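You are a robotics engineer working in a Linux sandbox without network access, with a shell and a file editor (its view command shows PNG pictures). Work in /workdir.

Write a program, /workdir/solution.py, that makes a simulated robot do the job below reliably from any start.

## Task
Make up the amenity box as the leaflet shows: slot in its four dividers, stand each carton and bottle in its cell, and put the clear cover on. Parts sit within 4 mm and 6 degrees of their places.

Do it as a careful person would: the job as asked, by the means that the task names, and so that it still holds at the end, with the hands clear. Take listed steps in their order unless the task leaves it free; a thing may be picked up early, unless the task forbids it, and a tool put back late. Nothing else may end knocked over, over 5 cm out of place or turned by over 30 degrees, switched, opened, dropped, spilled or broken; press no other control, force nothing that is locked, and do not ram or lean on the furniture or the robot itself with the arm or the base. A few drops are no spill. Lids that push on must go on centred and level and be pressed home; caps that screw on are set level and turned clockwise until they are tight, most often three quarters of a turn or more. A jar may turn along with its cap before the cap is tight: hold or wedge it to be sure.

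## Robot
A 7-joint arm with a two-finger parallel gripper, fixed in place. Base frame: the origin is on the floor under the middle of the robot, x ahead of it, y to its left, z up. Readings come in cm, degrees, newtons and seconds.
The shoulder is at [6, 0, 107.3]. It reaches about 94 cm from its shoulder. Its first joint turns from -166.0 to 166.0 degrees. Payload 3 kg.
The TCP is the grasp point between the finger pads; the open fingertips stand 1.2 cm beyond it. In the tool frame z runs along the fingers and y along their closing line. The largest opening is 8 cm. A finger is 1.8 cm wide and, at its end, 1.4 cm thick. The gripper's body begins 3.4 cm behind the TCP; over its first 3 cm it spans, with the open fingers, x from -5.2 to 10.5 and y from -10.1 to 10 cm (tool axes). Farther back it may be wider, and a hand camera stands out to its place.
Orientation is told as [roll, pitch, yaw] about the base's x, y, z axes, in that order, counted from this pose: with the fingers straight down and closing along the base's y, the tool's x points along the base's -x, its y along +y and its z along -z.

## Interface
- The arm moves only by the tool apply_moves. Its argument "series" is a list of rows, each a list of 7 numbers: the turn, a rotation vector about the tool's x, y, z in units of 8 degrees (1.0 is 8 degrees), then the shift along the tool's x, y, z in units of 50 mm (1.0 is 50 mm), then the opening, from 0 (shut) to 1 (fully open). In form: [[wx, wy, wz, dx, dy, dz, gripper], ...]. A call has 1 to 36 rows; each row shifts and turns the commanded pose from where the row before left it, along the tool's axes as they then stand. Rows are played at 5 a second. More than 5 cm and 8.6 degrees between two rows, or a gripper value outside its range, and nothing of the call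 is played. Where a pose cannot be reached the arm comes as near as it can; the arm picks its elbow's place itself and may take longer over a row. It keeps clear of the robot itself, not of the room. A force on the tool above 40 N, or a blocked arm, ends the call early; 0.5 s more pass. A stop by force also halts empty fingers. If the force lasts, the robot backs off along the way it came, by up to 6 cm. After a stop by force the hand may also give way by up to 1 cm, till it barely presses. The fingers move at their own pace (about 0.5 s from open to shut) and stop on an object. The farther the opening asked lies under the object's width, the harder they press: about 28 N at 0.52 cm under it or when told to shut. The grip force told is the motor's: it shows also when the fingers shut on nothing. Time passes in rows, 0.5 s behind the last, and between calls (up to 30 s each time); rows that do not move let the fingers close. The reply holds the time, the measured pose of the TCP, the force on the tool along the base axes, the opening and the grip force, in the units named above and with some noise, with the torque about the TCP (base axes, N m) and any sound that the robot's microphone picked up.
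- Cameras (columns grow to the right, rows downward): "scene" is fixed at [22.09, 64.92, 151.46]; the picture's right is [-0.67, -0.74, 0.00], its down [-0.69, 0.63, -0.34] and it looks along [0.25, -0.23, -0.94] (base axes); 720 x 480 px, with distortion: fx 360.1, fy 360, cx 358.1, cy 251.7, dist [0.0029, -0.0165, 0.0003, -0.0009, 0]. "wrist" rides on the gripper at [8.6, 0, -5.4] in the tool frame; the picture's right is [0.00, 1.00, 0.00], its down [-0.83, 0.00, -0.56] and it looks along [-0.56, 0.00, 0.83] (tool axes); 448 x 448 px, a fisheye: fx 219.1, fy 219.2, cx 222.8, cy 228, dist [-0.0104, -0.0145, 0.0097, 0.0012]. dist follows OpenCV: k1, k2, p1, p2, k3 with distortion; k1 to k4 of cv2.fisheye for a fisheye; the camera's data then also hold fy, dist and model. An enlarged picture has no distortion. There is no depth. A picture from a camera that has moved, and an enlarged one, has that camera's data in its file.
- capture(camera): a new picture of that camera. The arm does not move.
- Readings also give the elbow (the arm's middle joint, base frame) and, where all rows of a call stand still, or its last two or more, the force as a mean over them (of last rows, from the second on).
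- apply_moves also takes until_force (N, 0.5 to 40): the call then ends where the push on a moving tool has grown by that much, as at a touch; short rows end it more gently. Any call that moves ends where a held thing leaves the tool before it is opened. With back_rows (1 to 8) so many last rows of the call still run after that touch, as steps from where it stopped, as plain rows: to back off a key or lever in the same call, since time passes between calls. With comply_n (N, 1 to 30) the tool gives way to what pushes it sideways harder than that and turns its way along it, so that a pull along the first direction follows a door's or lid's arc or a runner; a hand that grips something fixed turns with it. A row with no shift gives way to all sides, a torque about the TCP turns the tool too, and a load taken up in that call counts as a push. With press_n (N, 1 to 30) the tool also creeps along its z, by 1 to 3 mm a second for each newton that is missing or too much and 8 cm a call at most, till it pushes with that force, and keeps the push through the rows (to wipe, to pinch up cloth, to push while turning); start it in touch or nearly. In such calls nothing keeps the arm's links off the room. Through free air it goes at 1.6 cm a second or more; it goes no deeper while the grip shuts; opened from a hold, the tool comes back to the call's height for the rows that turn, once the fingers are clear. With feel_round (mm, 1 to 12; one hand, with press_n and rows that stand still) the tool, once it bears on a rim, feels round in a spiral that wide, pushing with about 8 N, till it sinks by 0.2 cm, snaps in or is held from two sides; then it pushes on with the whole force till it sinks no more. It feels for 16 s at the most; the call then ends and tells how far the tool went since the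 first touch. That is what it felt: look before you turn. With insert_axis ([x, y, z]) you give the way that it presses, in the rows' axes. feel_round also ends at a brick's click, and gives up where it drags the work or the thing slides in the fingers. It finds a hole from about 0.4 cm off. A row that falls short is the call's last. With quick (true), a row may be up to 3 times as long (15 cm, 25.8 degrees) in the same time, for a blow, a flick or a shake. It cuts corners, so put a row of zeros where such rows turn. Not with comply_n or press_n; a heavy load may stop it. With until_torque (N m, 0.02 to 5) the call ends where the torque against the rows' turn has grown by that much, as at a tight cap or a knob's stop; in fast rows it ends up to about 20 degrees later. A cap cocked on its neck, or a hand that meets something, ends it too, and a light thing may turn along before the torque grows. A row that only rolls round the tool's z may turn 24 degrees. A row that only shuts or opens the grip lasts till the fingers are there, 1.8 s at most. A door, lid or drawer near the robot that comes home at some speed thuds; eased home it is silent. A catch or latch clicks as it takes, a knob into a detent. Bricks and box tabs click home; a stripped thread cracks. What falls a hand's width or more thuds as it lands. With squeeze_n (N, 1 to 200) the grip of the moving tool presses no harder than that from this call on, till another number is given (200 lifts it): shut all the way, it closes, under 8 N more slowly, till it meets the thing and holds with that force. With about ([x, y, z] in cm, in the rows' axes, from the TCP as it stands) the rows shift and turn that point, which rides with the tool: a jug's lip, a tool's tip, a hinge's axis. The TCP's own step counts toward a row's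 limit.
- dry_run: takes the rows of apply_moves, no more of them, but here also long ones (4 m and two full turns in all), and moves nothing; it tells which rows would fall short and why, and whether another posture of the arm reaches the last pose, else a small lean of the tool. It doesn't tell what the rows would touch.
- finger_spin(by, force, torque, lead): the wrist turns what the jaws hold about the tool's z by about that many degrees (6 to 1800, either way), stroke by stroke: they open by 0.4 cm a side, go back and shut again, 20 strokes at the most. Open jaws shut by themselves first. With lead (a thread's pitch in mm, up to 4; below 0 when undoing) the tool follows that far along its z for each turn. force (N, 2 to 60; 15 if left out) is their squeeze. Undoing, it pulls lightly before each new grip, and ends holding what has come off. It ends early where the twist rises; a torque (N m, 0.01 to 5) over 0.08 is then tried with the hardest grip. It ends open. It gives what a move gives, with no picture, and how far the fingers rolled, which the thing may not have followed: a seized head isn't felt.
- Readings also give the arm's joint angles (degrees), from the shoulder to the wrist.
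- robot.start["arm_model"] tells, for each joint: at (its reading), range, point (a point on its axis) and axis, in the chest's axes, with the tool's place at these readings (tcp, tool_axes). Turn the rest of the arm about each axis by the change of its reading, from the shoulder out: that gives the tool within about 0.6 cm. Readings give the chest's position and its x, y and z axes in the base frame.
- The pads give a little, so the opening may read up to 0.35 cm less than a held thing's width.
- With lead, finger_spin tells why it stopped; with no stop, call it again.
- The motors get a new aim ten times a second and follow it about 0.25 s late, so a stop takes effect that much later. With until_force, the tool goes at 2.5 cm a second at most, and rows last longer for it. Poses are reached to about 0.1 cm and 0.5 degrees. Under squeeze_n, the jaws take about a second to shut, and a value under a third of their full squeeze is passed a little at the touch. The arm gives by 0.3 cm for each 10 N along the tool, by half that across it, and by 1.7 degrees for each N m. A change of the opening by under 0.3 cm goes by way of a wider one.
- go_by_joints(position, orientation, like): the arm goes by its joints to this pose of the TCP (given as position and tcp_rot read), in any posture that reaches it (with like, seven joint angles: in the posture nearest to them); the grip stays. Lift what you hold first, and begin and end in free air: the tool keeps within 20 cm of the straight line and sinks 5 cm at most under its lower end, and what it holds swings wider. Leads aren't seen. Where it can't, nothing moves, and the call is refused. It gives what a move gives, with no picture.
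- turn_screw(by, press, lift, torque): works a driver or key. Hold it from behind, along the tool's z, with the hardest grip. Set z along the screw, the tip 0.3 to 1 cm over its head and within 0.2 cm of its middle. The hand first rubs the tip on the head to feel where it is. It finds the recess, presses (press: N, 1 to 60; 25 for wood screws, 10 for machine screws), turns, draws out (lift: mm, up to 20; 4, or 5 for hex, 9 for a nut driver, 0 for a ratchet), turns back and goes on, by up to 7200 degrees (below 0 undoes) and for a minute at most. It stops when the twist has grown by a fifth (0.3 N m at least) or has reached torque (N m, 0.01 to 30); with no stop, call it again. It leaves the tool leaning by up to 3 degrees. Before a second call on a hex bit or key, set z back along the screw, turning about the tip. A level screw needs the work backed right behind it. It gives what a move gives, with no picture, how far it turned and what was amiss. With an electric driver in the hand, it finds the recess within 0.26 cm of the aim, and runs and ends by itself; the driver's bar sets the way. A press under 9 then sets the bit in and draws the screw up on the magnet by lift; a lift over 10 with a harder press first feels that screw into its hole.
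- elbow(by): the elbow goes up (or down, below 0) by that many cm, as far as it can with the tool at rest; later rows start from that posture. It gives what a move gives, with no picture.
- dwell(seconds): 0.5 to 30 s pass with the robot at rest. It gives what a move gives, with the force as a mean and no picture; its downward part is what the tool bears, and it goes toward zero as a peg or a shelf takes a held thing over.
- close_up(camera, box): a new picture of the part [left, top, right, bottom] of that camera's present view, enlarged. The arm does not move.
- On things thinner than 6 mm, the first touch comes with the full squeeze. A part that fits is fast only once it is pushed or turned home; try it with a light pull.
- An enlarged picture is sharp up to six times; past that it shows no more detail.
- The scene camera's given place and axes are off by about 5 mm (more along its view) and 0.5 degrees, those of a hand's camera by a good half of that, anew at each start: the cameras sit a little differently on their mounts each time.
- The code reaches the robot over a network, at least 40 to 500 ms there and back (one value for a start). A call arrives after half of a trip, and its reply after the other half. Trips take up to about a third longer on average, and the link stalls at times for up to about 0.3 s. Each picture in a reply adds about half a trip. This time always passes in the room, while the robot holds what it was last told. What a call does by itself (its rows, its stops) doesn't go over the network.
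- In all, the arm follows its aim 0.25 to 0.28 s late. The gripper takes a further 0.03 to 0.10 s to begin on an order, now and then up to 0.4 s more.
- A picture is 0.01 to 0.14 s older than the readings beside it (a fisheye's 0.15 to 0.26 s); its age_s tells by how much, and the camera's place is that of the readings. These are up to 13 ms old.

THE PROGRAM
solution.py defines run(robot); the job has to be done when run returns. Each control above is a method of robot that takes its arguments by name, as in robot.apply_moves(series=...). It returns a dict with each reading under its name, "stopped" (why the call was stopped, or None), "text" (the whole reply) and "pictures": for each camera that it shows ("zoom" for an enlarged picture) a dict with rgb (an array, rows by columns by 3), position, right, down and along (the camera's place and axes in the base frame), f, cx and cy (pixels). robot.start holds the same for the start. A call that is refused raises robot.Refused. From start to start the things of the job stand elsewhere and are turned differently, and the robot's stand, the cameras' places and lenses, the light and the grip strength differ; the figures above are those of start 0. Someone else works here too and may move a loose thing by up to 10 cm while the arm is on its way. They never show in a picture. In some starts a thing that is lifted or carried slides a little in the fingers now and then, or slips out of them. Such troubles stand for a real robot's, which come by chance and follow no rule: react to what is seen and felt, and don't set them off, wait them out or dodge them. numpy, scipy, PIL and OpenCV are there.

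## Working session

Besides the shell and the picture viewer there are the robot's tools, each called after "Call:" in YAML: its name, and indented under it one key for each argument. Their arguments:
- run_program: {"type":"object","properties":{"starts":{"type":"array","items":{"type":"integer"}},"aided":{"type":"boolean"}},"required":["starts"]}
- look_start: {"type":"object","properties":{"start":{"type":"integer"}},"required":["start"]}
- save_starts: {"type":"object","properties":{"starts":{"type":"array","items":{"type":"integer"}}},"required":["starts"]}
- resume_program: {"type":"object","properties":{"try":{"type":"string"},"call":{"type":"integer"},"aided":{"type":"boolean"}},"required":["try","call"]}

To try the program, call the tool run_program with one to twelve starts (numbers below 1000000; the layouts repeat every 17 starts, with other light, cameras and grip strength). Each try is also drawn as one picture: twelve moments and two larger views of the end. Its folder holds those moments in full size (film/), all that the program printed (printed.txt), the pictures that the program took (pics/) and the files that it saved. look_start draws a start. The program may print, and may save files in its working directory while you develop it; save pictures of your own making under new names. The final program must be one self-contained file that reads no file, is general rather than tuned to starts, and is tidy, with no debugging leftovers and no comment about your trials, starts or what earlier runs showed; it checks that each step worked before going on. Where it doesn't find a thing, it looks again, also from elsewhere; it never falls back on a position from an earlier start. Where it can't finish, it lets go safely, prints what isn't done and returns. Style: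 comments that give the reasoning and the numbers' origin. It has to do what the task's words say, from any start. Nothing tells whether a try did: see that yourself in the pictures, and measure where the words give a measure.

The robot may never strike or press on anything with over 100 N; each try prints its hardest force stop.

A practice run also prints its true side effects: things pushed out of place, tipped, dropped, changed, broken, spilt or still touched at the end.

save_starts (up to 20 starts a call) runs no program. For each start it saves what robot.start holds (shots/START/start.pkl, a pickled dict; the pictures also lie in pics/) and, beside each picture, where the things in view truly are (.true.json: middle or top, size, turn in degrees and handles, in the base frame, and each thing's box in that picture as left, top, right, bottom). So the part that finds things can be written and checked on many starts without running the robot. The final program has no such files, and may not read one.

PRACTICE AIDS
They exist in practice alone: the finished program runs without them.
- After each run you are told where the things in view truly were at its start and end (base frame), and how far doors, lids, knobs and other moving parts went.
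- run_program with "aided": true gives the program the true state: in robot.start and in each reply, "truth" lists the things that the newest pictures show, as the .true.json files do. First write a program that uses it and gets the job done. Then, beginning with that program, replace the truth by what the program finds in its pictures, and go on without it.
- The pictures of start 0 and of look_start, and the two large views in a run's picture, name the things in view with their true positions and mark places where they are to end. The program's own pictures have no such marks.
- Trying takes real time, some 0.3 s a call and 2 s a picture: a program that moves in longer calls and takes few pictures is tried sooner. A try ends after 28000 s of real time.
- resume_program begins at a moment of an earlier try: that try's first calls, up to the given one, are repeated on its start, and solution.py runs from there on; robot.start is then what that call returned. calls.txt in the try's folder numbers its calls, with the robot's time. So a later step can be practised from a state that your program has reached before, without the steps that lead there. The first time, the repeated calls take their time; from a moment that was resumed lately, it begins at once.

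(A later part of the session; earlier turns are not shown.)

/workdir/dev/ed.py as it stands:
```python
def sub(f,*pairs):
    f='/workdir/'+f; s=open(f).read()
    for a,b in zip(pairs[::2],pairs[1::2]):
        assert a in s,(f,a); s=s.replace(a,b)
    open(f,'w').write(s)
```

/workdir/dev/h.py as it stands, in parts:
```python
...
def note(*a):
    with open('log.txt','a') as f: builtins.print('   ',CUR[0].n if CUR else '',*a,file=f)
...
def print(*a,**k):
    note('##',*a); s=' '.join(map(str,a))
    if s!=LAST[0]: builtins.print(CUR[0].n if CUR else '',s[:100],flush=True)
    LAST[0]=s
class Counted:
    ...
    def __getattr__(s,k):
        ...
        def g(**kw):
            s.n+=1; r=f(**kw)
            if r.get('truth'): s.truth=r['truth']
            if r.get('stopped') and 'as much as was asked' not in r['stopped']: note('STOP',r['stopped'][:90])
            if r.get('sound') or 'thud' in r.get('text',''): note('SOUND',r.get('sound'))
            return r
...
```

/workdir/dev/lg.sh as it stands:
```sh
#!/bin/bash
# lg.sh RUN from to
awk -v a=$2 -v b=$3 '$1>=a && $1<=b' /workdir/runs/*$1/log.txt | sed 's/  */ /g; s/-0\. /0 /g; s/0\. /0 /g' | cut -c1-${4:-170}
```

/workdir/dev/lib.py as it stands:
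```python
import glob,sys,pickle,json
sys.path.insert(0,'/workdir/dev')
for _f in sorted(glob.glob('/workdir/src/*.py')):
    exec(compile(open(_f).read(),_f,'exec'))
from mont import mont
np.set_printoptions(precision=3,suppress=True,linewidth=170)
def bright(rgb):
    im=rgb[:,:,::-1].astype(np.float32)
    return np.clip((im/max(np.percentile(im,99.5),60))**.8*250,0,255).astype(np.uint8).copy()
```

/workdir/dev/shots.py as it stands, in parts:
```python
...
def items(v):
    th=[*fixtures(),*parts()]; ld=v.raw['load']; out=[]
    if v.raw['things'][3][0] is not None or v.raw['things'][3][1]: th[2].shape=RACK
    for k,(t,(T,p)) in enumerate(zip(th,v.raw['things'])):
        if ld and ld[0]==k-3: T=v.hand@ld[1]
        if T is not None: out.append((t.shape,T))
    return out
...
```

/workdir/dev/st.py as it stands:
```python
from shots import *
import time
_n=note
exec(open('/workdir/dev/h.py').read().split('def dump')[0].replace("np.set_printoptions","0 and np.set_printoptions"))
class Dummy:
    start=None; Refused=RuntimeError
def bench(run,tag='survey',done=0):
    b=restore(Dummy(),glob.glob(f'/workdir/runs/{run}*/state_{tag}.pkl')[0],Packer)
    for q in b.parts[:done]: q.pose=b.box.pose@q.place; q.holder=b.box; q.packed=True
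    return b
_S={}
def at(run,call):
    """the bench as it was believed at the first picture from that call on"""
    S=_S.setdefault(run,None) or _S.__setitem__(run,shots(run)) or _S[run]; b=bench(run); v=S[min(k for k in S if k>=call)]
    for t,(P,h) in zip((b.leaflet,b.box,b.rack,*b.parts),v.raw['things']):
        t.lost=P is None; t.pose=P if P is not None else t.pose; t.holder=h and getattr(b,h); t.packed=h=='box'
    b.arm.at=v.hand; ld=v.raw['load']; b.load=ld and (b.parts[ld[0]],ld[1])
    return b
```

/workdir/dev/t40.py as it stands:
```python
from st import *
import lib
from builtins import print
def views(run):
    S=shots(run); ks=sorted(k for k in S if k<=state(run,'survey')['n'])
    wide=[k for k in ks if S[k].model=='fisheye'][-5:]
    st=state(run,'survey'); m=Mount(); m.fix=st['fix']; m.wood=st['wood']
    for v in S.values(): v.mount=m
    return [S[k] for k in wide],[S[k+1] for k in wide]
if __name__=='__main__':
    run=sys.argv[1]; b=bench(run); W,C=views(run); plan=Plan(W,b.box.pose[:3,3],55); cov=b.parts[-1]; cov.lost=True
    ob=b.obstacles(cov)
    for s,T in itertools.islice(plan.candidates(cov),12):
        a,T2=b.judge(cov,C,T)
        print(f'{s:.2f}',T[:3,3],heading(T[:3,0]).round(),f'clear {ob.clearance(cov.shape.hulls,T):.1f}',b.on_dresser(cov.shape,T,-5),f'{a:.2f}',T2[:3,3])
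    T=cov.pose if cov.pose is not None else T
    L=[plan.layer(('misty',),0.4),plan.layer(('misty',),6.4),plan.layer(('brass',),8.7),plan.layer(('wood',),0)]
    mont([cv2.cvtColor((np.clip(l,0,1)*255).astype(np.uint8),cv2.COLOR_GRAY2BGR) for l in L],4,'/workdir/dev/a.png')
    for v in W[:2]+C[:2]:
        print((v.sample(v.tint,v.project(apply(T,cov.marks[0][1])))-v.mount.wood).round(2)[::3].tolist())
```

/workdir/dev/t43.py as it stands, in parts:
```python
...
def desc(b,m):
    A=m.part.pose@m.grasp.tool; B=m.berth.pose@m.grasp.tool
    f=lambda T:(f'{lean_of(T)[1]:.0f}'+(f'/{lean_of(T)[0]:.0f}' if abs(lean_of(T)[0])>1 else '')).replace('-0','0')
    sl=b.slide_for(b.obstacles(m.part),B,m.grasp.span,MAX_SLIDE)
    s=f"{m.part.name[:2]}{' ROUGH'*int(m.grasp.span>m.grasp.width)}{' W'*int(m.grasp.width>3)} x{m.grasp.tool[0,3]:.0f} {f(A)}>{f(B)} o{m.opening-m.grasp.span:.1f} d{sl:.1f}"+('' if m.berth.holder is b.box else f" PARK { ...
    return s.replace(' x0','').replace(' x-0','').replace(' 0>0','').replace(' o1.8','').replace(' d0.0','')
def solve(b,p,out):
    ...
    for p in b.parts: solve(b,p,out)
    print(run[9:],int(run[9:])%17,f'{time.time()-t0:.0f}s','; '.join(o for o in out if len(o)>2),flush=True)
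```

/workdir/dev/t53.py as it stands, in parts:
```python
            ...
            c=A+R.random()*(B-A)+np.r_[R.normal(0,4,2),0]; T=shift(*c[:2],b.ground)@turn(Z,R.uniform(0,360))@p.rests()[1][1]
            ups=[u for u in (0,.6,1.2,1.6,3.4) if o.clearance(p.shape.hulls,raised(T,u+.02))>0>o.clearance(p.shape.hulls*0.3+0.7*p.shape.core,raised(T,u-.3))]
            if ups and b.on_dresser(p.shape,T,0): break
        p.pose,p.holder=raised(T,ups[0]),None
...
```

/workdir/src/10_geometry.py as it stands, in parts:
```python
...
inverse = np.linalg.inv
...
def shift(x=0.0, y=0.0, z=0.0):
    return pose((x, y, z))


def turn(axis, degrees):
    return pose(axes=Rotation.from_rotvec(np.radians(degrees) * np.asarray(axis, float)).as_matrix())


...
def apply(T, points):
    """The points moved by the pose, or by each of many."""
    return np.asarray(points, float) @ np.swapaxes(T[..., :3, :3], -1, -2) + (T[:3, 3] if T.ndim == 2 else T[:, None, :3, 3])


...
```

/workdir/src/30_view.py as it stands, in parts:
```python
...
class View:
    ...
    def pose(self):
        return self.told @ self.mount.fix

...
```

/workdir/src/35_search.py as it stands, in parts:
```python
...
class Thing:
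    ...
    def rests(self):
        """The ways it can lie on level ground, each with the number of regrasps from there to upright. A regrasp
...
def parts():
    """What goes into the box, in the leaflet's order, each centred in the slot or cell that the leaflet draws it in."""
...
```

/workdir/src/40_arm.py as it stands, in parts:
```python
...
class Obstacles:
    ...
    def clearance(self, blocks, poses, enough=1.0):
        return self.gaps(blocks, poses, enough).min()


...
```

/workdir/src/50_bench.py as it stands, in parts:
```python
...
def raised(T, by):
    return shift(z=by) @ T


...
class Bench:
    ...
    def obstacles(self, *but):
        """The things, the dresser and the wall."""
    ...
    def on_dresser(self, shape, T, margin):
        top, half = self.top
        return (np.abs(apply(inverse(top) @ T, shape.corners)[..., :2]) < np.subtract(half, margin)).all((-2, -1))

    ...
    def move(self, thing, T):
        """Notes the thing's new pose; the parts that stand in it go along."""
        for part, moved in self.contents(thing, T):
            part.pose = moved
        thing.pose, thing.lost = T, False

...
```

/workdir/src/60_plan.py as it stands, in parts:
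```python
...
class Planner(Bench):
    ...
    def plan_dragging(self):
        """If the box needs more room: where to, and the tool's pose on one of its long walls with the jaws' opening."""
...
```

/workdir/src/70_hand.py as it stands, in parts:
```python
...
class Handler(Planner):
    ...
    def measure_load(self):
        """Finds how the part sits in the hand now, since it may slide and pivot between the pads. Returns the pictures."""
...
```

Call:
run_program:
  starts: [106,109,111,112,113,115,116,117]
  aided: true

```text
start 106: the program ran to its end; ended at 633 s after 379 calls; force stops 0; side effects: none; picture: runs/032_start106/film.png
truly, at the start (base frame, cm): amenity box middle [53.2, 56.6, 81.7], turned -44.0 degrees; plain long divider middle [34.8, 71.8, 82.2], turned 41.0 degrees; grooved long divider middle [37.2, 69.0, 82.2], turned 41.0 degrees; short divider middle [35.7, 63.2, 82.2], turned 41.0 degrees; short divider middle [43.2, 69.8, 82.2], turned 41.0 degrees; dental kit carton middle [63.3, 45.6, 82.0], turned 45.0 degrees; dental kit carton middle [63.9, 37.4, 82.0], turned 34.0 degrees; shower cap carton middle [74.1, 31.1, 82.3], turned -7.0 degrees; sewing kit carton middle [79.9, 41.2, 82.3], turned -133.0 degrees; lotion bottle middle [63.8, 26.1, 82.9], turned 97.0 degrees; lotion bottle middle [84.9, 38.9, 82.9], turned 157.0 degrees; clear cover middle [35.3, 85.7, 84.4], turned 42.0 degrees
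truly, at the end (base frame, cm): amenity box middle [53.3, 56.4, 81.7], turned -44.0 degrees; plain long divider middle [54.5, 57.6, 82.8], turned 136.0 degrees; grooved long divider middle [52.7, 55.8, 82.8], turned -44.0 degrees; short divider middle [48.9, 57.1, 82.8], turned 46.0 degrees; short divider middle [53.8, 52.5, 82.8], turned 45.0 degrees; dental kit carton middle [55.3, 58.7, 83.2], turned 137.0 degrees; dental kit carton middle [53.6, 56.7, 83.2], turned 136.0 degrees; shower cap carton middle [46.8, 59.2, 83.5], turned 136.0 degrees; sewing kit carton middle [51.3, 54.8, 83.5], turned -45.0 degrees; lotion bottle middle [55.1, 51.3, 84.1], turned 128.0 degrees; lotion bottle middle [57.5, 49.0, 84.1], turned -117.0 degrees; clear cover middle [53.4, 56.3, 85.6], turned -43.0 degrees; divider rack middle [37.1, 69.2, 80.8], turned -48.0 degrees; leaflet middle [64.8, 72.3, 94.3], turned -45.0 degrees
truly, parts that move: top amenity cupboard drawer slides from 0 (shut) to 308 (open) mm: 0 at the start, 0 to 0 on the way, 0 at the end; left amenity cupboard door turns from 0 (shut) to 108 (open) degrees: 0 at the start, 0 to 0 on the way, 0 at the end; middle amenity cupboard drawer slides from 0 (shut) to 308 (open) mm: 0 at the start, 0 to 0 on the way, 0 at the end
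313 Setback: the jaws did not shut on the right bottle
379 The box is made up.

start 109: the program ran to its end; ended at 610 s after 362 calls; force stops 0; side effects: none; picture: runs/032_start109/film.png
truly, at the start (base frame, cm): amenity box middle [37.2, 57.3, 81.7], turned -42.0 degrees; plain long divider middle [21.2, 73.5, 82.2], turned 45.0 degrees; grooved long divider middle [23.8, 71.0, 82.2], turned 45.0 degrees; short divider middle [22.6, 65.1, 82.2], turned 45.0 degrees; short divider middle [29.7, 72.1, 82.2], turned 45.0 degrees; dental kit carton middle [45.0, 42.6, 82.0], turned 42.0 degrees; dental kit carton middle [74.9, 33.2, 82.0], turned -107.0 degrees; shower cap carton middle [50.6, 26.6, 82.3], turned 147.0 degrees; sewing kit carton middle [58.0, 28.6, 82.3], turned 59.0 degrees; lotion bottle middle [61.2, 23.0, 82.9], turned 63.0 degrees; lotion bottle middle [68.7, 46.2, 82.9], turned 121.0 degrees; clear cover middle [13.3, 79.3, 84.4], turned 44.0 degrees
truly, at the end (base frame, cm): amenity box middle [37.3, 57.2, 81.7], turned -42.0 degrees; plain long divider middle [38.5, 58.5, 82.8], turned -42.0 degrees; grooved long divider middle [36.8, 56.6, 82.8], turned -42.0 degrees; short divider middle [33.0, 57.9, 82.8], turned 48.0 degrees; short divider middle [38.1, 53.4, 82.8], turned 47.0 degrees; dental kit carton middle [39.4, 59.4, 83.2], turned 139.0 degrees; dental kit carton middle [37.6, 57.6, 83.2], turned -42.0 degrees; shower cap carton middle [30.7, 59.9, 83.5], turned 138.0 degrees; sewing kit carton middle [35.5, 55.5, 83.5], turned 138.0 degrees; lotion bottle middle [39.2, 52.1, 84.1], turned 98.0 degrees; lotion bottle middle [41.9, 50.0, 84.1], turned 139.0 degrees; clear cover middle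 [37.2, 57.2, 85.6], turned -42.0 degrees; leaflet middle [50.7, 71.5, 94.3], turned -47.0 degrees; divider rack middle [23.6, 71.1, 80.8], turned -45.0 degrees
truly, parts that move: top amenity cupboard drawer slides from 0 (shut) to 308 (open) mm: 0 at the start, 0 to 0 on the way, 0 at the end; left amenity cupboard door turns from 0 (shut) to 108 (open) degrees: 0 at the start, 0 to 0 on the way, 0 at the end
362 The box is made up.

start 111: the program ran to its end; ended at 702 s after 356 calls; force stops 0; side effects: none; picture: runs/032_start111/film.png
truly, at the start (base frame, cm): amenity box middle [39.4, 67.0, 81.7], turned -49.0 degrees; plain long divider middle [21.2, 80.6, 82.2], turned 45.0 degrees; grooved long divider middle [23.8, 78.0, 82.2], turned 45.0 degrees; short divider middle [22.6, 72.1, 82.2], turned 45.0 degrees; short divider middle [29.7, 79.2, 82.2], turned 45.0 degrees; dental kit carton middle [48.1, 52.4, 82.0], turned 45.0 degrees; dental kit carton middle [61.3, 30.8, 82.0], turned -34.0 degrees; shower cap carton middle [59.2, 53.3, 82.3], turned -159.0 degrees; sewing kit carton middle [37.6, 50.1, 82.3], turned -140.0 degrees; lotion bottle middle [65.0, 48.1, 82.9], turned 70.0 degrees; lotion bottle middle [48.4, 44.1, 82.9], turned -83.0 degrees; clear cover middle [12.9, 85.5, 84.4], turned 53.0 degrees
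truly, at the end (base frame, cm): amenity box middle [37.8, 65.6, 81.7], turned -49.0 degrees; plain long divider middle [39.2, 66.7, 82.8], turned 131.0 degrees; grooved long divider middle [37.2, 65.0, 82.8], turned -48.0 degrees; short divider middle [33.6, 66.6, 82.8], turned 41.0 degrees; short divider middle [38.0, 61.6, 82.8], turned 42.0 degrees; dental kit carton middle [40.0, 67.5, 83.2], turned 131.0 degrees; dental kit carton middle [38.2, 65.8, 83.2], turned -48.0 degrees; shower cap carton middle [31.6, 68.9, 83.5], turned -49.0 degrees; sewing kit carton middle [35.9, 64.1, 83.5], turned -49.0 degrees; lotion bottle middle [41.4, 57.8, 84.1], turned 82.0 degrees; lotion bottle middle [39.3, 60.2, 84.1], turned -71.0 degrees; clear cover middle [37.8, 65.7, 85.6], turned -49.0 degrees; divider rack middle [23.7, 78.1, 80.8], turned -45.0 degrees; leaflet middle [50.5, 80.2, 94.3], turned -44.0 degrees
truly, parts that move: top amenity cupboard drawer slides from 0 (shut) to 308 (open) mm: 0 at the start, 0 to 0 on the way, 0 at the end; left amenity cupboard door turns from 0 (shut) to 108 (open) degrees: 0 at the start, 0 to 0 on the way, 0 at the end
356 The box is made up.

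start 112: the program ran to its end; ended at 746 s after 393 calls; force stops 0; side effects: none; picture: runs/032_start112/film.png
truly, at the start (base frame, cm): amenity box middle [57.3, 53.5, 81.7], turned -33.0 degrees; plain long divider middle [39.7, 69.8, 82.2], turned 43.0 degrees; grooved long divider middle [42.2, 67.2, 82.2], turned 43.0 degrees; short divider middle [40.8, 61.3, 82.2], turned 43.0 degrees; short divider middle [48.1, 68.1, 82.2], turned 43.0 degrees; dental kit carton middle [66.8, 42.1, 82.0], turned 45.0 degrees; dental kit carton middle [70.7, 38.1, 82.0], turned 49.0 degrees; shower cap carton middle [45.3, 46.2, 82.3], turned -57.0 degrees; sewing kit carton middle [73.5, 24.4, 82.3], turned 23.0 degrees; lotion bottle middle [80.3, 21.9, 82.9], turned 45.0 degrees; lotion bottle middle [76.8, 34.9, 82.9], turned -22.0 degrees; clear cover middle [29.5, 75.2, 84.4], turned -149.0 degrees
truly, at the end (base frame, cm): amenity box middle [57.3, 53.4, 81.7], turned -33.0 degrees; plain long divider middle [58.2, 54.9, 82.8], turned -33.0 degrees; grooved long divider middle [56.9, 52.7, 82.8], turned -33.0 degrees; short divider middle [52.9, 53.3, 82.8], turned 57.0 degrees; short divider middle [58.6, 49.6, 82.8], turned 56.0 degrees; dental kit carton middle [59.0, 56.0, 83.2], turned 147.0 degrees; dental kit carton middle [57.5, 53.9, 83.2], turned 147.0 degrees; shower cap carton middle [50.4, 55.0, 83.5], turned -33.0 degrees; sewing kit carton middle [55.7, 51.5, 83.5], turned 146.0 degrees; lotion bottle middle [62.9, 46.9, 84.1], turned 80.0 degrees; lotion bottle middle [60.3, 48.8, 84.1], turned 20.0 degrees; clear cover middle [57.2, 53.3, 85.6], turned 147.0 degrees; divider rack middle [42.1, 67.3, 80.8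], turned -47.0 degrees; leaflet middle [72.8, 64.6, 94.3], turned -46.0 degrees
truly, parts that move: top amenity cupboard drawer slides from 0 (shut) to 308 (open) mm: 0 at the start, 0 to 0 on the way, 0 at the end; left amenity cupboard door turns from 0 (shut) to 108 (open) degrees: 0 at the start, 0 to 0 on the way, 0 at the end; middle amenity cupboard drawer slides from 0 (shut) to 308 (open) mm: 0 at the start, 0 to 0 on the way, 0 at the end
328 Setback: the hand touched something on its way to the right bottle
393 The box is made up.

start 113: the program ran to its end; ended at 605 s after 357 calls; force stops 1, the hardest at 40 N; side effects: none; picture: runs/032_start113/film.png
truly, at the start (base frame, cm): amenity box middle [48.6, 50.4, 81.7], turned -152.0 degrees; plain long divider middle [34.9, 65.4, 82.2], turned 50.0 degrees; grooved long divider middle [37.7, 63.1, 82.2], turned 50.0 degrees; short divider middle [37.0, 57.1, 82.2], turned 50.0 degrees; short divider middle [43.4, 64.8, 82.2], turned 50.0 degrees; dental kit carton middle [79.4, 41.9, 82.0], turned -135.0 degrees; dental kit carton middle [63.0, 34.0, 82.0], turned 61.0 degrees; shower cap carton middle [68.5, 26.4, 82.3], turned 68.0 degrees; sewing kit carton middle [86.8, 21.7, 82.3], turned -50.0 degrees; lotion bottle middle [56.5, 40.0, 82.9], turned 118.0 degrees; lotion bottle middle [80.5, 17.8, 82.9], turned -108.0 degrees; clear cover middle [26.5, 72.3, 84.4], turned 49.0 degrees
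truly, at the end (base frame, cm): amenity box middle [48.7, 50.3, 81.7], turned -151.0 degrees; plain long divider middle [49.5, 48.7, 82.8], turned 29.0 degrees; grooved long divider middle [48.3, 51.0, 82.8], turned -151.0 degrees; short divider middle [50.7, 54.2, 82.8], turned 119.0 degrees; short divider middle [44.8, 51.0, 82.8], turned 119.0 degrees; dental kit carton middle [50.1, 47.7, 83.2], turned -152.0 degrees; dental kit carton middle [49.0, 49.9, 83.2], turned 28.0 degrees; shower cap carton middle [53.3, 55.7, 83.5], turned 29.0 degrees; sewing kit carton middle [47.7, 52.5, 83.5], turned 29.0 degrees; lotion bottle middle [43.3, 50.0, 84.1], turned 86.0 degrees; lotion bottle middle [40.4, 48.5, 84.1], turned -95.0 degrees; clear cover middle [48.7, 50.3, 85.6], turned 29.0 degrees; divider rack middle [37.6, 63.1, 80.8], turned -40.0 degrees; leaflet middle [65.3, 63.9, 94.3], turned -45.0 degrees
truly, parts that move: top amenity cupboard drawer slides from 0 (shut) to 308 (open) mm: 0 at the start, 0 to 0 on the way, 0 at the end; left amenity cupboard door turns from 0 (shut) to 108 (open) degrees: 0 at the start, 0 to 0 on the way, 0 at the end; middle amenity cupboard drawer slides from 0 (shut) to 308 (open) mm: 0 at the start, 0 to 0 on the way, 0 at the end
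319 Setback: the cover is no longer where it was
357 The box is made up.

start 115: the program ran to its end; ended at 695 s after 357 calls; force stops 0; side effects: none; picture: runs/032_start115/film.png
truly, at the start (base frame, cm): amenity box middle [41.5, 48.2, 81.7], turned -43.0 degrees; plain long divider middle [23.0, 60.7, 82.2], turned 45.0 degrees; grooved long divider middle [25.6, 58.1, 82.2], turned 45.0 degrees; short divider middle [24.5, 52.2, 82.2], turned 45.0 degrees; short divider middle [31.5, 59.3, 82.2], turned 45.0 degrees; dental kit carton middle [53.5, 28.8, 82.0], turned 135.0 degrees; dental kit carton middle [79.1, 24.6, 82.0], turned 38.0 degrees; shower cap carton middle [32.2, 41.6, 82.3], turned 116.0 degrees; sewing kit carton middle [63.0, 40.3, 82.3], turned 43.0 degrees; lotion bottle middle [49.4, 24.2, 82.9], turned 89.0 degrees; lotion bottle middle [42.1, 30.6, 82.9], turned 109.0 degrees; clear cover middle [19.0, 72.3, 84.4], turned -132.0 degrees
truly, at the end (base frame, cm): amenity box middle [41.1, 47.8, 81.7], turned -43.0 degrees; plain long divider middle [42.2, 49.1, 82.8], turned 137.0 degrees; grooved long divider middle [40.5, 47.2, 82.8], turned -43.0 degrees; short divider middle [36.8, 48.5, 82.8], turned 47.0 degrees; short divider middle [41.6, 43.9, 82.8], turned 46.0 degrees; dental kit carton middle [43.0, 50.0, 83.2], turned 137.0 degrees; dental kit carton middle [41.4, 48.2, 83.2], turned 137.0 degrees; shower cap carton middle [34.6, 50.6, 83.5], turned 136.0 degrees; sewing kit carton middle [39.2, 46.2, 83.5], turned 136.0 degrees; lotion bottle middle [45.4, 40.4, 84.1], turned 106.0 degrees; lotion bottle middle [43.0, 42.7, 84.1], turned 127.0 degrees; clear cover middle [41.2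, 47.9, 85.6], turned 137.0 degrees; leaflet middle [51.2, 64.4, 94.3], turned -42.0 degrees; divider rack middle [25.5, 58.2, 80.8], turned -44.0 degrees
truly, parts that move: top amenity cupboard drawer slides from 0 (shut) to 308 (open) mm: 0 at the start, 0 to 0 on the way, 0 at the end; left amenity cupboard door turns from 0 (shut) to 108 (open) degrees: 0 at the start, 0 to 0 on the way, 0 at the end
357 The box is made up.

start 116: the program ran to its end; ended at 983 s after 529 calls; force stops 0; side effects: none; picture: runs/032_start116/film.png
truly, at the start (base frame, cm): amenity box middle [42.3, 55.8, 81.7], turned 58.0 degrees; plain long divider middle [27.5, 71.3, 82.2], turned 32.0 degrees; grooved long divider middle [29.5, 68.2, 82.2], turned 32.0 degrees; short divider middle [27.0, 62.7, 82.2], turned 32.0 degrees; short divider middle [35.5, 68.0, 82.2], turned 32.0 degrees; dental kit carton middle [53.2, 49.8, 82.0], turned 40.0 degrees; dental kit carton middle [58.2, 46.6, 82.0], turned 46.0 degrees; shower cap carton middle [69.6, 24.8, 82.3], turned -102.0 degrees; sewing kit carton middle [64.5, 40.6, 82.3], turned -142.0 degrees; lotion bottle middle [58.9, 31.9, 82.9], turned -79.0 degrees; lotion bottle middle [72.9, 43.5, 82.9], turned -174.0 degrees; clear cover middle [19.4, 84.6, 84.4], turned 46.0 degrees; divider rack middle [29.4, 68.3, 80.8], turned -58.0 degrees
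truly, at the end (base frame, cm): amenity box middle [42.3, 55.7, 81.7], turned 58.0 degrees; plain long divider middle [40.9, 56.7, 82.8], turned 58.0 degrees; grooved long divider middle [43.0, 55.3, 82.8], turned 58.0 degrees; short divider middle [42.5, 51.3, 82.8], turned 148.0 degrees; dental kit carton middle [39.9, 57.3, 83.2], turned 58.0 degrees; dental kit carton middle [42.0, 56.0, 83.2], turned 58.0 degrees; shower cap carton middle [40.9, 48.7, 83.5], turned 59.0 degrees; sewing kit carton middle [44.2, 54.1, 83.5], turned -122.0 degrees; lotion bottle middle [47.0, 58.4, 84.1], turned -65.0 degrees; lotion bottle middle [48.7, 61.3, 84.1], turned -158.0 degrees; clear cover middle [42.2, 55.7, 85.6], turned -122.0 degrees; divider rack middle [29.4, 68.3, 80.8], turned -57.0 degrees; leaflet middle [53.0, 76.0, 94.3], turned -45.0 degrees
truly, parts that move: top amenity cupboard drawer slides from 0 (shut) to 308 (open) mm: 0 at the start, 0 to 0 on the way, 0 at the end; left amenity cupboard door turns from 0 (shut) to 108 (open) degrees: 0 at the start, 0 to 0 on the way, 0 at the end; middle amenity cupboard drawer slides from 0 (shut) to 308 (open) mm: 0 at the start, 0 to 0 on the way, 0 at the end
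102 Setback: the left short divider slipped out of the fingers
472 Setback: the cover is no longer where it was
490 Setback: the cover slipped out of the fingers
529 The box is made up.

start 117: the program ran to its end; ended at 672 s after 346 calls; force stops 0; side effects: none; picture: runs/032_start117/film.png
truly, at the start (base frame, cm): amenity box middle [38.6, 52.4, 81.7], turned -41.0 degrees; plain long divider middle [24.7, 70.0, 82.2], turned 45.0 degrees; grooved long divider middle [27.3, 67.4, 82.2], turned 45.0 degrees; short divider middle [26.2, 61.5, 82.2], turned 45.0 degrees; short divider middle [33.2, 68.6, 82.2], turned 45.0 degrees; dental kit carton middle [52.7, 43.3, 82.0], turned 47.0 degrees; dental kit carton middle [65.5, 24.5, 82.0], turned -135.0 degrees; shower cap carton middle [68.0, 16.6, 82.3], turned -105.0 degrees; sewing kit carton middle [73.9, 36.6, 82.3], turned -78.0 degrees; lotion bottle middle [64.4, 46.2, 82.9], turned 111.0 degrees; lotion bottle middle [35.7, 41.4, 82.9], turned 163.0 degrees; clear cover middle [15.0, 74.8, 84.4], turned 42.0 degrees; leaflet middle [52.4, 70.1, 94.3], turned -44.0 degrees; divider rack middle [27.2, 67.5, 80.8], turned -45.0 degrees
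truly, at the end (base frame, cm): amenity box middle [38.6, 52.5, 81.7], turned -41.0 degrees; plain long divider middle [39.8, 53.8, 82.8], turned -41.0 degrees; grooved long divider middle [38.1, 51.8, 82.8], turned -41.0 degrees; short divider middle [34.3, 52.9, 82.8], turned 49.0 degrees; short divider middle [39.4, 48.6, 82.8], turned 48.0 degrees; dental kit carton middle [40.6, 54.6, 83.2], turned 139.0 degrees; dental kit carton middle [38.9, 52.8, 83.2], turned -41.0 degrees; shower cap carton middle [32.0, 54.8, 83.5], turned -41.0 degrees; sewing kit carton middle [36.9, 50.7, 83.5], turned -40.0 degrees; lotion bottle middle [43.2, 45.2, 84.1], turned 116.0 degrees; lotion bottle middle [40.7, 47.4, 84.1], turned 169.0 degrees; clear cover middle [38.7, 52.6, 85.6], turned -40.0 degrees; divider rack middle [27.2, 67.5, 80.8], turned -45.0 degrees; leaflet middle [52.4, 70.1, 94.3], turned -44.0 degrees
truly, parts that move: top amenity cupboard drawer slides from 0 (shut) to 308 (open) mm: 0 at the start, 0 to 0 on the way, 0 at the end; left amenity cupboard door turns from 0 (shut) to 108 (open) degrees: 0 at the start, 0 to 0 on the way, 0 at the end
346 The box is made up.
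```

```bash
cd /workdir; echo 106; dev/lg.sh 032_start106 303 330; echo 112; dev/lg.sh 032_start112 315 345; echo 113; grep -B6 -A6 STOP runs/032_start113/log.txt | sed 's/  */ /g' | cut -c1-170
```

```text
106
 304 box 0.66 [ 0.2 0.2 0 ]
 305 look_in 0.81 0.53 [ 0.1 -0.2 0.6 0 -0.1 0 ] [0.2 0.2 0.6]
 305 == left bottle True 488.6
 305 MOVE right bottle [0 0 5.8] w2.1/3.9 [ 0 -30.] [ 0 -30.] box [0 0 1.]
 307 sight right b 0.76 0.47 [ 0.7 2.5 0 0 0 0 ]
 311 closed 2.49 of 2.10
 313 ## Setback: the jaws did not shut on the right bottle
 321 locate right b 0.61 [85. 38.8 0 ] [0 0 10.]
 321 sup [ 90 102. 28. 7.]
 321 -> [85. 38.8 3. ] [ 0 0 10.]
 321 MOVE right bottle [0 0 5.8] w2.1/3.9 [ 0 -30.] [ 0 -30.] box [0 0 1.]
 323 sight right b 0.74 0.53 [ 0.7 0.6 0 0 0 0 ]
 327 closed 2.04 of 2.10
112
 315 end [-0.9 -1.9 1. ] [-0.2 -0.5 0.3]
 319 box 0.56 [ 0 -0.8 -0.1]
 322 box 0.60 [0 0.2 -0.1]
 323 look_in 0.80 0.50 [-0.5 -2.7 0 0.1 0 0 ] [1.4 2.4 0 ]
 323 == left bottle True 590.2
 323 MOVE right bottle [0 0 5.6] w2.1/3.9 [ 0 -0.] [ 0 -0.] box [0 0 1.]
 325 sight right b 0.77 0.44 [ 0.5 0 0 0 0 0 ]
 327 reach [ 1.3 -4. -0.6] [-0.6 0.2 -0.3]
 328 ## Setback: the hand touched something on its way to the right bottle
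 336 locate right b 0.55 [80.4 22. 0 ] [0 0 10.]
 336 sup [85. 94. 35. 1.]
 336 -> [80.4 21.9 3. ] [ 0 0 10.]
 336 MOVE right bottle [0 0 5.6] w2.1/3.9 [0 -0.] [ 0 -0.] box [0 0 1.]
 338 sight right b 0.78 0.45 [ 0.1 -0.3 0 0 0 0 ]
 342 closed 2.04 of 2.10
113
 190 load 0.96 0.96 [-0.4 -0.3 -0.9 0. 0.1 -0.2]
 191 box 0.78 [ 0.1 0.2 -0.2]
 195 load 0.96 0.96 [-0. -0. -0.2 0. -0. -0. ]
 196 box 0.73 [ 0.1 -0.2 -0. ]
 200 load 0.95 0.96 [-0.1 0. -0.2 -0.1 0.4 0. ]
 200 slide 1.95 high -0.07 -0.00 [-0.7 -0.2 2.2]
 201 STOP stopped in row 1: the force on the tool passed its limit at 40 N (the readings are from af
 204 box 0.81 [-0.1 0.2 0.2]
 207 box 0.78 [-0.1 -0.2 0.1]
 208 look_in 0.79 0.87 [ 0.1 0.4 0.5 1. 0.1 -0.2] [0.4 0.7 0.8]
 208 == green dental kit True 340.8
 208 MOVE shower cap [0. 0. 4.3] w2.3/4.1 [-0. -0.] [0. 0.] box [-0. 0. 1.]
 210 sight shower 0.85 0.89 [ 0.2 -0.2 0. 0. -0. 0.1]
```

View /workdir/runs/032_start116/film.png

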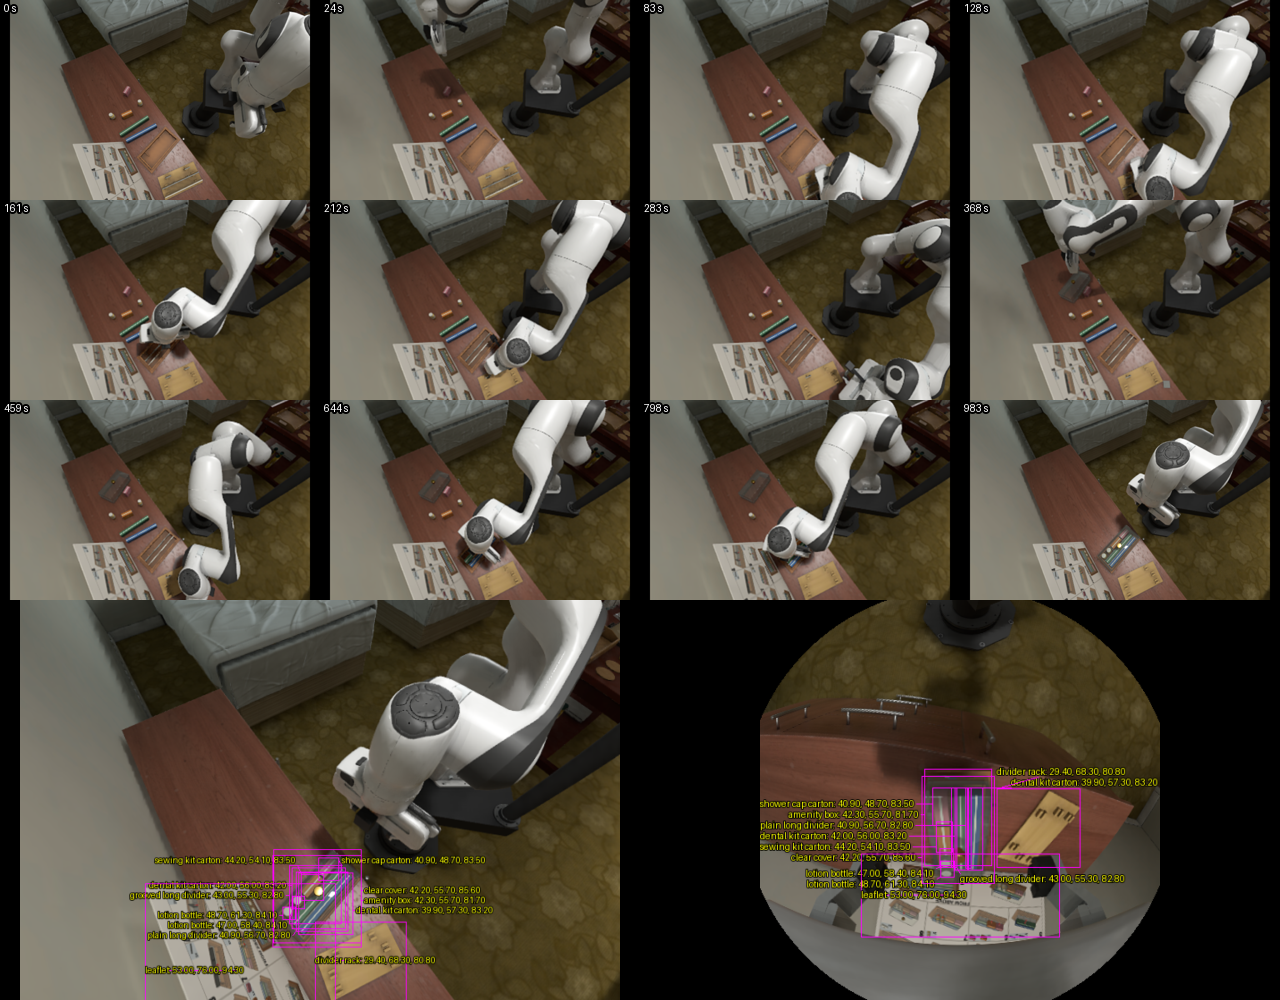

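```bash
cd /workdir; sed -n '308,313p' runs/032_start106/calls.txt | cut -c1-300; echo; sed -n '324,328p' runs/032_start112/calls.txt | cut -c1-300; echo; sed -n '197,203p' runs/032_start113/calls.txt | cut -c1-300; dev/lg.sh 032_start113 178 202; grep STOP runs/032_start113/log.txt; ls runs/032_start113; ls runs/032_start113/pics | sed -n '1,5p'
```

```text
308 494.4 s apply_moves
309 496.6 s apply_moves
310 498.4 s apply_moves
311 499.4 s apply_moves
312 500.3 s apply_moves
313 501.7 s apply_moves

324 596.4 s apply_moves
325 596.7 s close_up
326 598.1 s apply_moves
327 600.5 s apply_moves
328 602.1 s apply_moves

197 324.8 s apply_moves
198 329.0 s apply_moves
199 329.0 s close_up
200 329.2 s close_up
201 331.8 s apply_moves
202 333.2 s apply_moves
203 335.8 s apply_moves
 178 box 0.79 [-0.1 -0.2 0 ]
 179 look_in 0.80 0.95 [-0.4 -0.5 0.2 -1.1 0 -0.4] [0.8 1.3 0.4]
 179 == blue dental kit True 298.7
 179 MOVE green dental kit [0 0 3.7] w1.8/3.6 [ 0 -0.] [0 0.] box [0 0 1.]
 181 sight green d 0.84 0.87 [ 0.1 -0.3 0 0 0 0 ]
 185 closed 1.78 of 1.80
 190 load 0.96 0.96 [-0.4 -0.3 -0.9 0 0.1 -0.2]
 191 box 0.78 [ 0.1 0.2 -0.2]
 195 load 0.96 0.96 [0 0 -0.2 0 0 0 ]
 196 box 0.73 [ 0.1 -0.2 0 ]
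 200 load 0.95 0.96 [-0.1 0 -0.2 -0.1 0.4 0 ]
 200 slide 1.95 high -0.07 -0.00 [-0.7 -0.2 2.2]
 201 STOP stopped in row 1: the force on the tool passed its limit at 40 N (the readings are from af
    201 STOP stopped in row 1: the force on the tool passed its limit at 40 N (the readings are from af
calls.txt
film
film.png
log.txt
pics
printed.txt
shots.pkl
solution.py
state_survey.pkl
000_scene.json
000_scene.png
000_wrist.json
000_wrist.png
001_wrist.json
```

```bash
cd /workdir; cat dev/shots.py | head -40; cat dev/err.py; python3 dev/shots.py 032_start113 3 0.5 196 199 200 204 205 207 2>&1 | tail -3
```

```text
from lib import *
from model import draw
U=np.array([10,10,10,57.3,57.3,57.3])
def note(*a): print('   ',*a)
class Lazy(dict):
    def __getitem__(self,k):
        s=dict(dict.__getitem__(self,k))
        if s['rgb'].ndim<3: s['rgb']=cv2.imdecode(s['rgb'],1)
        m=Mount(); m.fix=s['fix']; m.wood=s['wood']; v=View(s,m,s['hand'],s['width']); v.tag=s['tag']; v.raw=s; return v
def shots(run):
    d=glob.glob(f'/workdir/runs/{run}*')[0]
    return Lazy({int(s['tag']):s for s in pickle.load(open(f'{d}/shots.pkl','rb'))})
def state(run,tag): return pickle.load(open(glob.glob(f'/workdir/runs/{run}*/state_{tag}.pkl')[0],'rb'))
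def items(v):
    th=[*fixtures(),*parts()]; ld=v.raw['load']; out=[]
    if v.raw['things'][3][0] is not None or v.raw['things'][3][1]: th[2].shape=RACK
    for k,(t,(T,p)) in enumerate(zip(th,v.raw['things'])):
        if ld and ld[0]==k-3: T=v.hand@ld[1]
        if T is not None: out.append((t.shape,T))
    return out
if __name__=='__main__':
    # shots.py RUN cols scale [-]call...   (negative: no overlay)
    S=shots(sys.argv[1])
    if len(sys.argv)==2: print(list(S)); sys.exit()
    mont([draw(S[abs(int(a))],items(S[int(a)]) if int(a)>0 else [],float(sys.argv[3])) for a in sys.argv[4:] if abs(int(a)) in S],int(sys.argv[2]),'/workdir/dev/a.png')
# err.py RUN from to : believed pose of the load and the box against the truth, in the box's axes (mm)
from shots import *
S=shots(sys.argv[1]); P=parts()
NM={0:'plain',1:'grooved',2:'short',3:'short',4:'dental',5:'dental',6:'shower',7:'sewing',8:'lotion',9:'lotion',10:'cover'}
for k in sorted(S):
    v=S[k]; ld=v.raw['load']; tr=v.raw['truth']
    if not (int(sys.argv[2])<=k<=int(sys.argv[3])) or not ld or not tr: continue
    B=v.raw['things'][1][0]; C=v.hand@ld[1]; m=apply(C,P[ld[0]].shape.middle)
    tb=[t for t in tr if t['name']=='amenity box']; tc=[t for t in tr if NM[ld[0]] in t['name']]
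    if B is None or not tc: continue
    tc=min(tc,key=lambda t:np.linalg.norm(m-t['centre'])); R=B[:3,:3].T; f=lambda x:(R@x*10).round(1)
    print(k,'load err',f(m-tc['centre']),round(wrap(heading(C[:3,0])-tc['yaw'],180),1),tc['tilt'],*(['box err',f(apply(B,[0,0,1.7])-tb[0]['centre']),'true rel',f(np.array(tc['centre'])-tb[0]['centre'])] if tb else []))
```

View /workdir/dev/a.png

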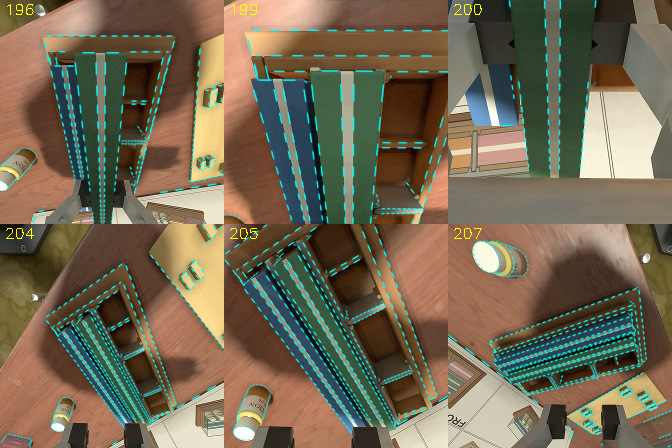

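```bash
cd /workdir; python3 - <<'P'
import sys; sys.path.insert(0,'dev')
from ed import sub
sub('dev/h.py',"note('STOP',r['stopped'][:90])","note('STOP',r['stopped'][:200],r['contact_force'],r['torque'],r['gripper_width'])")
sub('dev/t53.py',"""            ups=[u for u in (0,.6,1.2,1.6,3.4) if o.clearance(p.shape.hulls,raised(T,u+.02))>0>o.clearance(p.shape.hulls*0.3+0.7*p.shape.core,raised(T,u-.3))]
""","""            ups=[u for u in (0,.6,1.2,1.6,3.4) if o.clearance(p.shape.hulls,raised(T,u+.02))>0>o.clearance(p.shape.hulls*0.3+0.7*p.shape.core,raised(T,u-.35))]
""")
P
cd dev; (OMP_NUM_THREADS=1 timeout 500 python3 t53.py 1 "(2,3)" 032_start106 032_start109 032_start113 032_start117 032_start116 > /tmp/a.txt 2>&1 &) ; OMP_NUM_THREADS=1 timeout 500 python3 t53.py 2 "(0,1)" 032_start106 032_start109 032_start113 032_start117 032_start116 > /tmp/b.txt 2>&1; sleep 3; cat /tmp/a.txt /tmp/b.txt
```

```text
06 2 z3.4 28s le W 7y; le 2y; le 53>-37 d0.3 rack ; le
06 2 z0 4s le 3y; le 53>-37 d0.3 rack ; le
06 0 z3.4 7s pl W x2 45>-45 rackx; pl x-9 -45>45 rack ; pl
06 0 z3.4 8s pl W 37>-53 rackx; pl x9 -45>45 25 ; pl
06 1 z3.4 5s gr W 37>-53 rackx; gr x-9 -45>45 rack ; gr
06 1 z3.4 4s gr W 45>-45 rackx; gr x-9 -45>45 rack ; gr
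09 0 z3.4 7s pl W 45>-45 rackx; pl x-9 -45>45 25 ; pl
09 0 z3.4 8s pl W 30>-60 rackx; pl x-9 -45>45 25 ; pl
09 1 z3.4 5s gr W x-2 37>-53 rackx; gr x-9 -45>45 25 ; gr
09 1 z3.4 5s gr W 45>-45 rackx; gr x-9 -45>45 25 ; gr
13 0 z3.4 9s pl W 30>-60 rackx; pl x-9 -45>45 30 ; pl x-2
13 0 z3.4 9s pl W 45>-45 rackx; pl x-9 -45>45 30 ; pl x-2
13 1 z3.4 5s gr W 37>-53 rackx; gr x8 -30>60 59 ; gr
13 1 z3.4 4s gr W -30>60 rackx; gr x-8 -30>60 59 ; gr
17 0 z3.4 6s pl W 45>-45 rackx; pl x-6 -45>45 18 ; pl
17 0 z3.4 6s pl W x2 -45>45 rackx; pl x6 -45>45 18 ; pl
17 1 z3.4 4s gr W 37>-53 rackx; gr x-9 -45>45 48 ; gr
17 1 z3.4 8s gr W 45>-45 rackx; gr x-9 -45>45 48 ; gr
16 0 z3.4 6s pl W 37>-53 rackx; pl x-9 -37>53 rack ; pl
16 0 z3.4 6s pl W 37>-53 rackx; pl x-9 -37>53 rack ; pl
16 1 z1.6 6s gr W x4 37>-53 rackx; gr x-2 53>-37 rack ; gr
16 1 z0.6 14s gr W 37>-53 o0.7 rackx; gr x9 rackx; gr x9 -45>45 rack ; gr
[((0, True), 10), ((1, True), 10)]
```

```bash
cd /workdir/dev; cat > t54.py <<'P'
# as t53, with a time limit for each case; saves the slow ones
from t43 import *
from builtins import print
import signal, traceback
Handler.measure_load.__globals__['note']=lambda *a:0
def case(run,k,seed):
    R=np.random.default_rng([seed,k,int(run[9:])]); b=bench(run); p=b.parts[k]
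    if pl:=b.plan_dragging(): b.move(b.box,pl[0])
    for q in b.parts[:k]: q.pose=b.box.pose@q.place; q.holder=b.box; q.packed=True
    A,B=p.pose[:3,3],(b.box.pose@p.place)[:3,3]; o=b.obstacles(p)
    for _ in range(3000):
        c=A+R.random()*(B-A)+np.r_[R.normal(0,3,2),0]; T=shift(*c[:2],b.ground)@turn(Z,R.uniform(0,360))@p.rests()[1][1]
        ups=[u for u in ((0,.6,1.0,1.2) if k>1 else (0,.6,1.2,1.6,3.4)) if o.clearance(p.shape.hulls,raised(T,u+.02))>0>o.clearance(p.shape.hulls*0.3+0.7*p.shape.core,raised(T,u-.35))]
        if ups and b.on_dresser(p.shape,T,0): break
    p.pose,p.holder=raised(T,ups[0]),None
    return b,p,ups[0]
def alarm(*a): raise TimeoutError
if __name__=='__main__':
  signal.signal(signal.SIGALRM,alarm); tot=collections.Counter()
  for run in sys.argv[3:]:
    for k in eval(sys.argv[2]):
      for seed in eval(sys.argv[1]):
        b,p,z=case(run,k,seed); where=apply(inverse(b.box.pose),apply(p.pose,p.shape.core))
        out=[]; t0=time.time(); signal.alarm(60)
        try: solve(b,p,out)
        except TimeoutError: out.append('NONE SLOW '+'>'.join(f.name for f in traceback.extract_tb(sys.exc_info()[2])[2:8]))
        signal.alarm(0)
        ok=not any('NONE' in x for x in out) and len(out)<7; tot[k,ok]+=1
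        print(run[-2:],k,seed,f'z{z}',where[:2].round(),f'{time.time()-t0:.0f}s','; '.join(out).replace('PARK ',''),flush=True)
  print(sorted(tot.items()))
P
(OMP_NUM_THREADS=1 timeout 560 python3 t54.py "range(2)" "(2,)" 032_start106 032_start109 032_start113 032_start117 032_start116 > /tmp/a.txt 2>&1 &) ; OMP_NUM_THREADS=1 timeout 560 python3 t54.py "range(2)" "(3,)" 032_start106 032_start109 032_start113 032_start117 032_start116 > /tmp/b.txt 2>&1; while pgrep -f t54.py >/dev/null; do sleep 2; done; cat /tmp/a.txt /tmp/b.txt
```

```text
06 2 0 z0 [ -9. -12.] 3s le 53>-37 rack ; le
06 2 1 z0.6 [-18.  -4.] 8s le W -10>-10 13y; le 53>-306 3 z3.4 458s ri ROUGH 17/-1>17/-1 d0.4 13y; ri ROUGH 1y; ri ROUGH 2y; ri 53>-37 rack ; ri
.] 22s le ROUGH d0.1 11y; le -30>60 2 ; le
13 2 0 z0 [ 5. -8.] 60s le ROUGH x-1 -1>-1 19y; NONE SLOW next_move>plan>plan>plan>choose>strain
13 2 1 z0 [ -0. -10.] 60s NONE SLOW next_move>plan>plan>berths>gaps>alarm
17 2 0 z0.6 [-15.   4.] 60s NONE SLOW next_move>plan>plan>berths>gaps>cross
17 2 1 z0.6 [-14.  -7.] 5s le -30>60 4 ; le
16 2 0 z0 [-5.  8.] 60s le ROUGH d0.1 32y; le 0y; NONE SLOW next_move>plan>choose>strain>reaches>spin
16 2 1 z0 [-1.  8.] 60s le ROUGH -2>-2 29y; le W o1.2 2y; NONE SLOW next_move>plan>gap>norm>alarm
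[((2, False), 5), ((2, True), 5)]
06 3 0 z0.6 [-21.   8.] 40s co 45>45 85 ; ri ROUGH x-1 -25/3>-25/3 d0.4 27y; ri -30>60 3 ; ri
06 3 1 z0 [ 2. -7.] 60s NONE SLOW next_move>plan>plan>gap>untwist>scipy.spatial.transform._rotation.Rotation.from_matrix
09 3 0 z0.6 [-17.  -1.] 9s ri W 11y; ri -30>60 2 ; ri
09 3 1 z1.0 [-11.   6.] 21s ri ROUGH x1 -1>-1 18y; ri -30>60 3 ; ri
13 3 0 z0.6 [  2. -18.] 60s NONE SLOW next_move>plan>plan>plan>berths>gaps
13 3 1 z0.6 [ -0. -13.] 60s NONE SLOW next_move>plan>plan>berths>gaps>unit
17 3 0 z0.6 [-20.   8.] 60s co 61 ; NONE SLOW next_move>plan_fishing>rough_takes>strain>where>alarm
17 3 1 z0 [-4.  8.] 60s ri ROUGH 33y; NONE SLOW next_move>plan>plan>plan>berths>on_dresser
16 3 0 z0 [ 1. 10.] 4s ri W 7y; ri -30>60 o1.2 18 ; ri
16 3 1 z0 [-2.  8.] 1s ri -30>60 9 ; ri
[((3, False), 5), ((3, True), 5)]
```

```bash
cd /workdir/dev; cat top.py | head -30; cat > t55.py <<'P'
from t54 import *
b,p,z=case(sys.argv[1],int(sys.argv[2]),int(sys.argv[3]))
_c=Planner.choose; depth=[0]; _p=Planner.plan; _b=Planner.berths
def choose(s,part,takes,berths):
    t=time.time(); m=_c(s,part,takes,berths); print('  '*depth[0],'choose',len(takes),len(berths),m and desc(s,m),m and (m.berth.pose[:2,3].round(),round(m.berth.cost,1)),f'{time.time()-t:.1f}s',flush=True); return m
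def plan(s,part,*a,**k):
    depth[0]+=1; print('  '*depth[0],'plan',a[:1],part.pose[:3,3].round(),part.pose[2,:3].round(1))
    try: return _p(s,part,*a,**k)
    finally: depth[0]-=1
def berths(s,*a):
    t=time.time(); r=_b(s,*a); print('  '*depth[0],f'berths {time.time()-t:.1f}s'); return r
Planner.choose,Planner.plan,Planner.berths=choose,plan,berths
signal.signal(signal.SIGALRM,alarm); signal.alarm(int(sys.argv[4]))
out=[]
try: solve(b,p,out)
except TimeoutError: pass
print(out)
P
OMP_NUM_THREADS=1 python3 t55.py 032_start113 2 1 14 | head -60
```

```text
def topview(b,c,extra=(),R=14,k=22):
    im=np.full((2*R*k,2*R*k,3),255,np.uint8)
    def poly(blocks,T,col,w=1):
        for bl in blocks:
            P=apply(T,spread(*bl.T)); q=((P[:,:2]-c[:2])*[1,-1]+R)*k
            cv2.polylines(im,[cv2.convexHull(q.astype(np.int32))],True,col,w)
    for bl,T in b.solids(): poly(bl,T,(0,0,0))
    for bl,T,col in extra: poly(bl,T,col)
    return im
   plan () [45. 60. 80.] [0. 1. 0.]
   choose 14 4 None None 0.0s
   berths 0.5s
   choose 14 1620 None None 0.1s
   berths 1.4s
   choose 14 4840 le W PARK 27y (array([51., 34.]), np.float64(13.1)) 0.1s
     plan (1,) [51. 34. 80.] [0. 1. 0.]
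     choose 28 4 None None 0.0s
     berths 0.4s
     choose 28 1620 None None 0.1s
   choose 14 4800 le W PARK 25y (array([66., 46.]), np.float64(13.4)) 0.1s
     plan (1,) [66. 46. 80.] [0. 1. 0.]
     choose 7 4 None None 0.0s
     berths 0.4s
     choose 7 1620 None None 0.0s
   choose 14 4789 le W PARK 26y (array([52., 35.]), np.float64(13.5)) 0.2s
     plan (1,) [52. 35. 80.] [0. 1. 0.]
     choose 44 4 None None 0.0s
     berths 0.5s
     choose 44 1620 None None 0.2s
   choose 14 4766 le W PARK 22y (array([49., 38.]), np.float64(13.2)) 0.2s
     plan (1,) [49. 38. 80.] [0. 1. 0.]
     choose 15 4 None None 0.0s
     berths 0.4s
     choose 15 1620 None None 0.0s
   berths 1.1s
   choose 14 4840 le W PARK 27y (array([51., 34.]), np.float64(13.1)) 0.1s
     plan (2,) [51. 34. 80.] [0. 1. 0.]
     choose 28 4 None None 0.0s
     berths 0.3s
     choose 28 1620 None None 0.1s
     berths 1.1s
     choose 28 4840 le W PARK 2y (array([53., 33.]), np.float64(10.6)) 0.2s
       plan (1,) [53. 33. 80.] [0. 1. 0.]
       choose 14 4 None None 0.0s
       berths 0.4s
       choose 14 1620 None None 0.0s
[]
```

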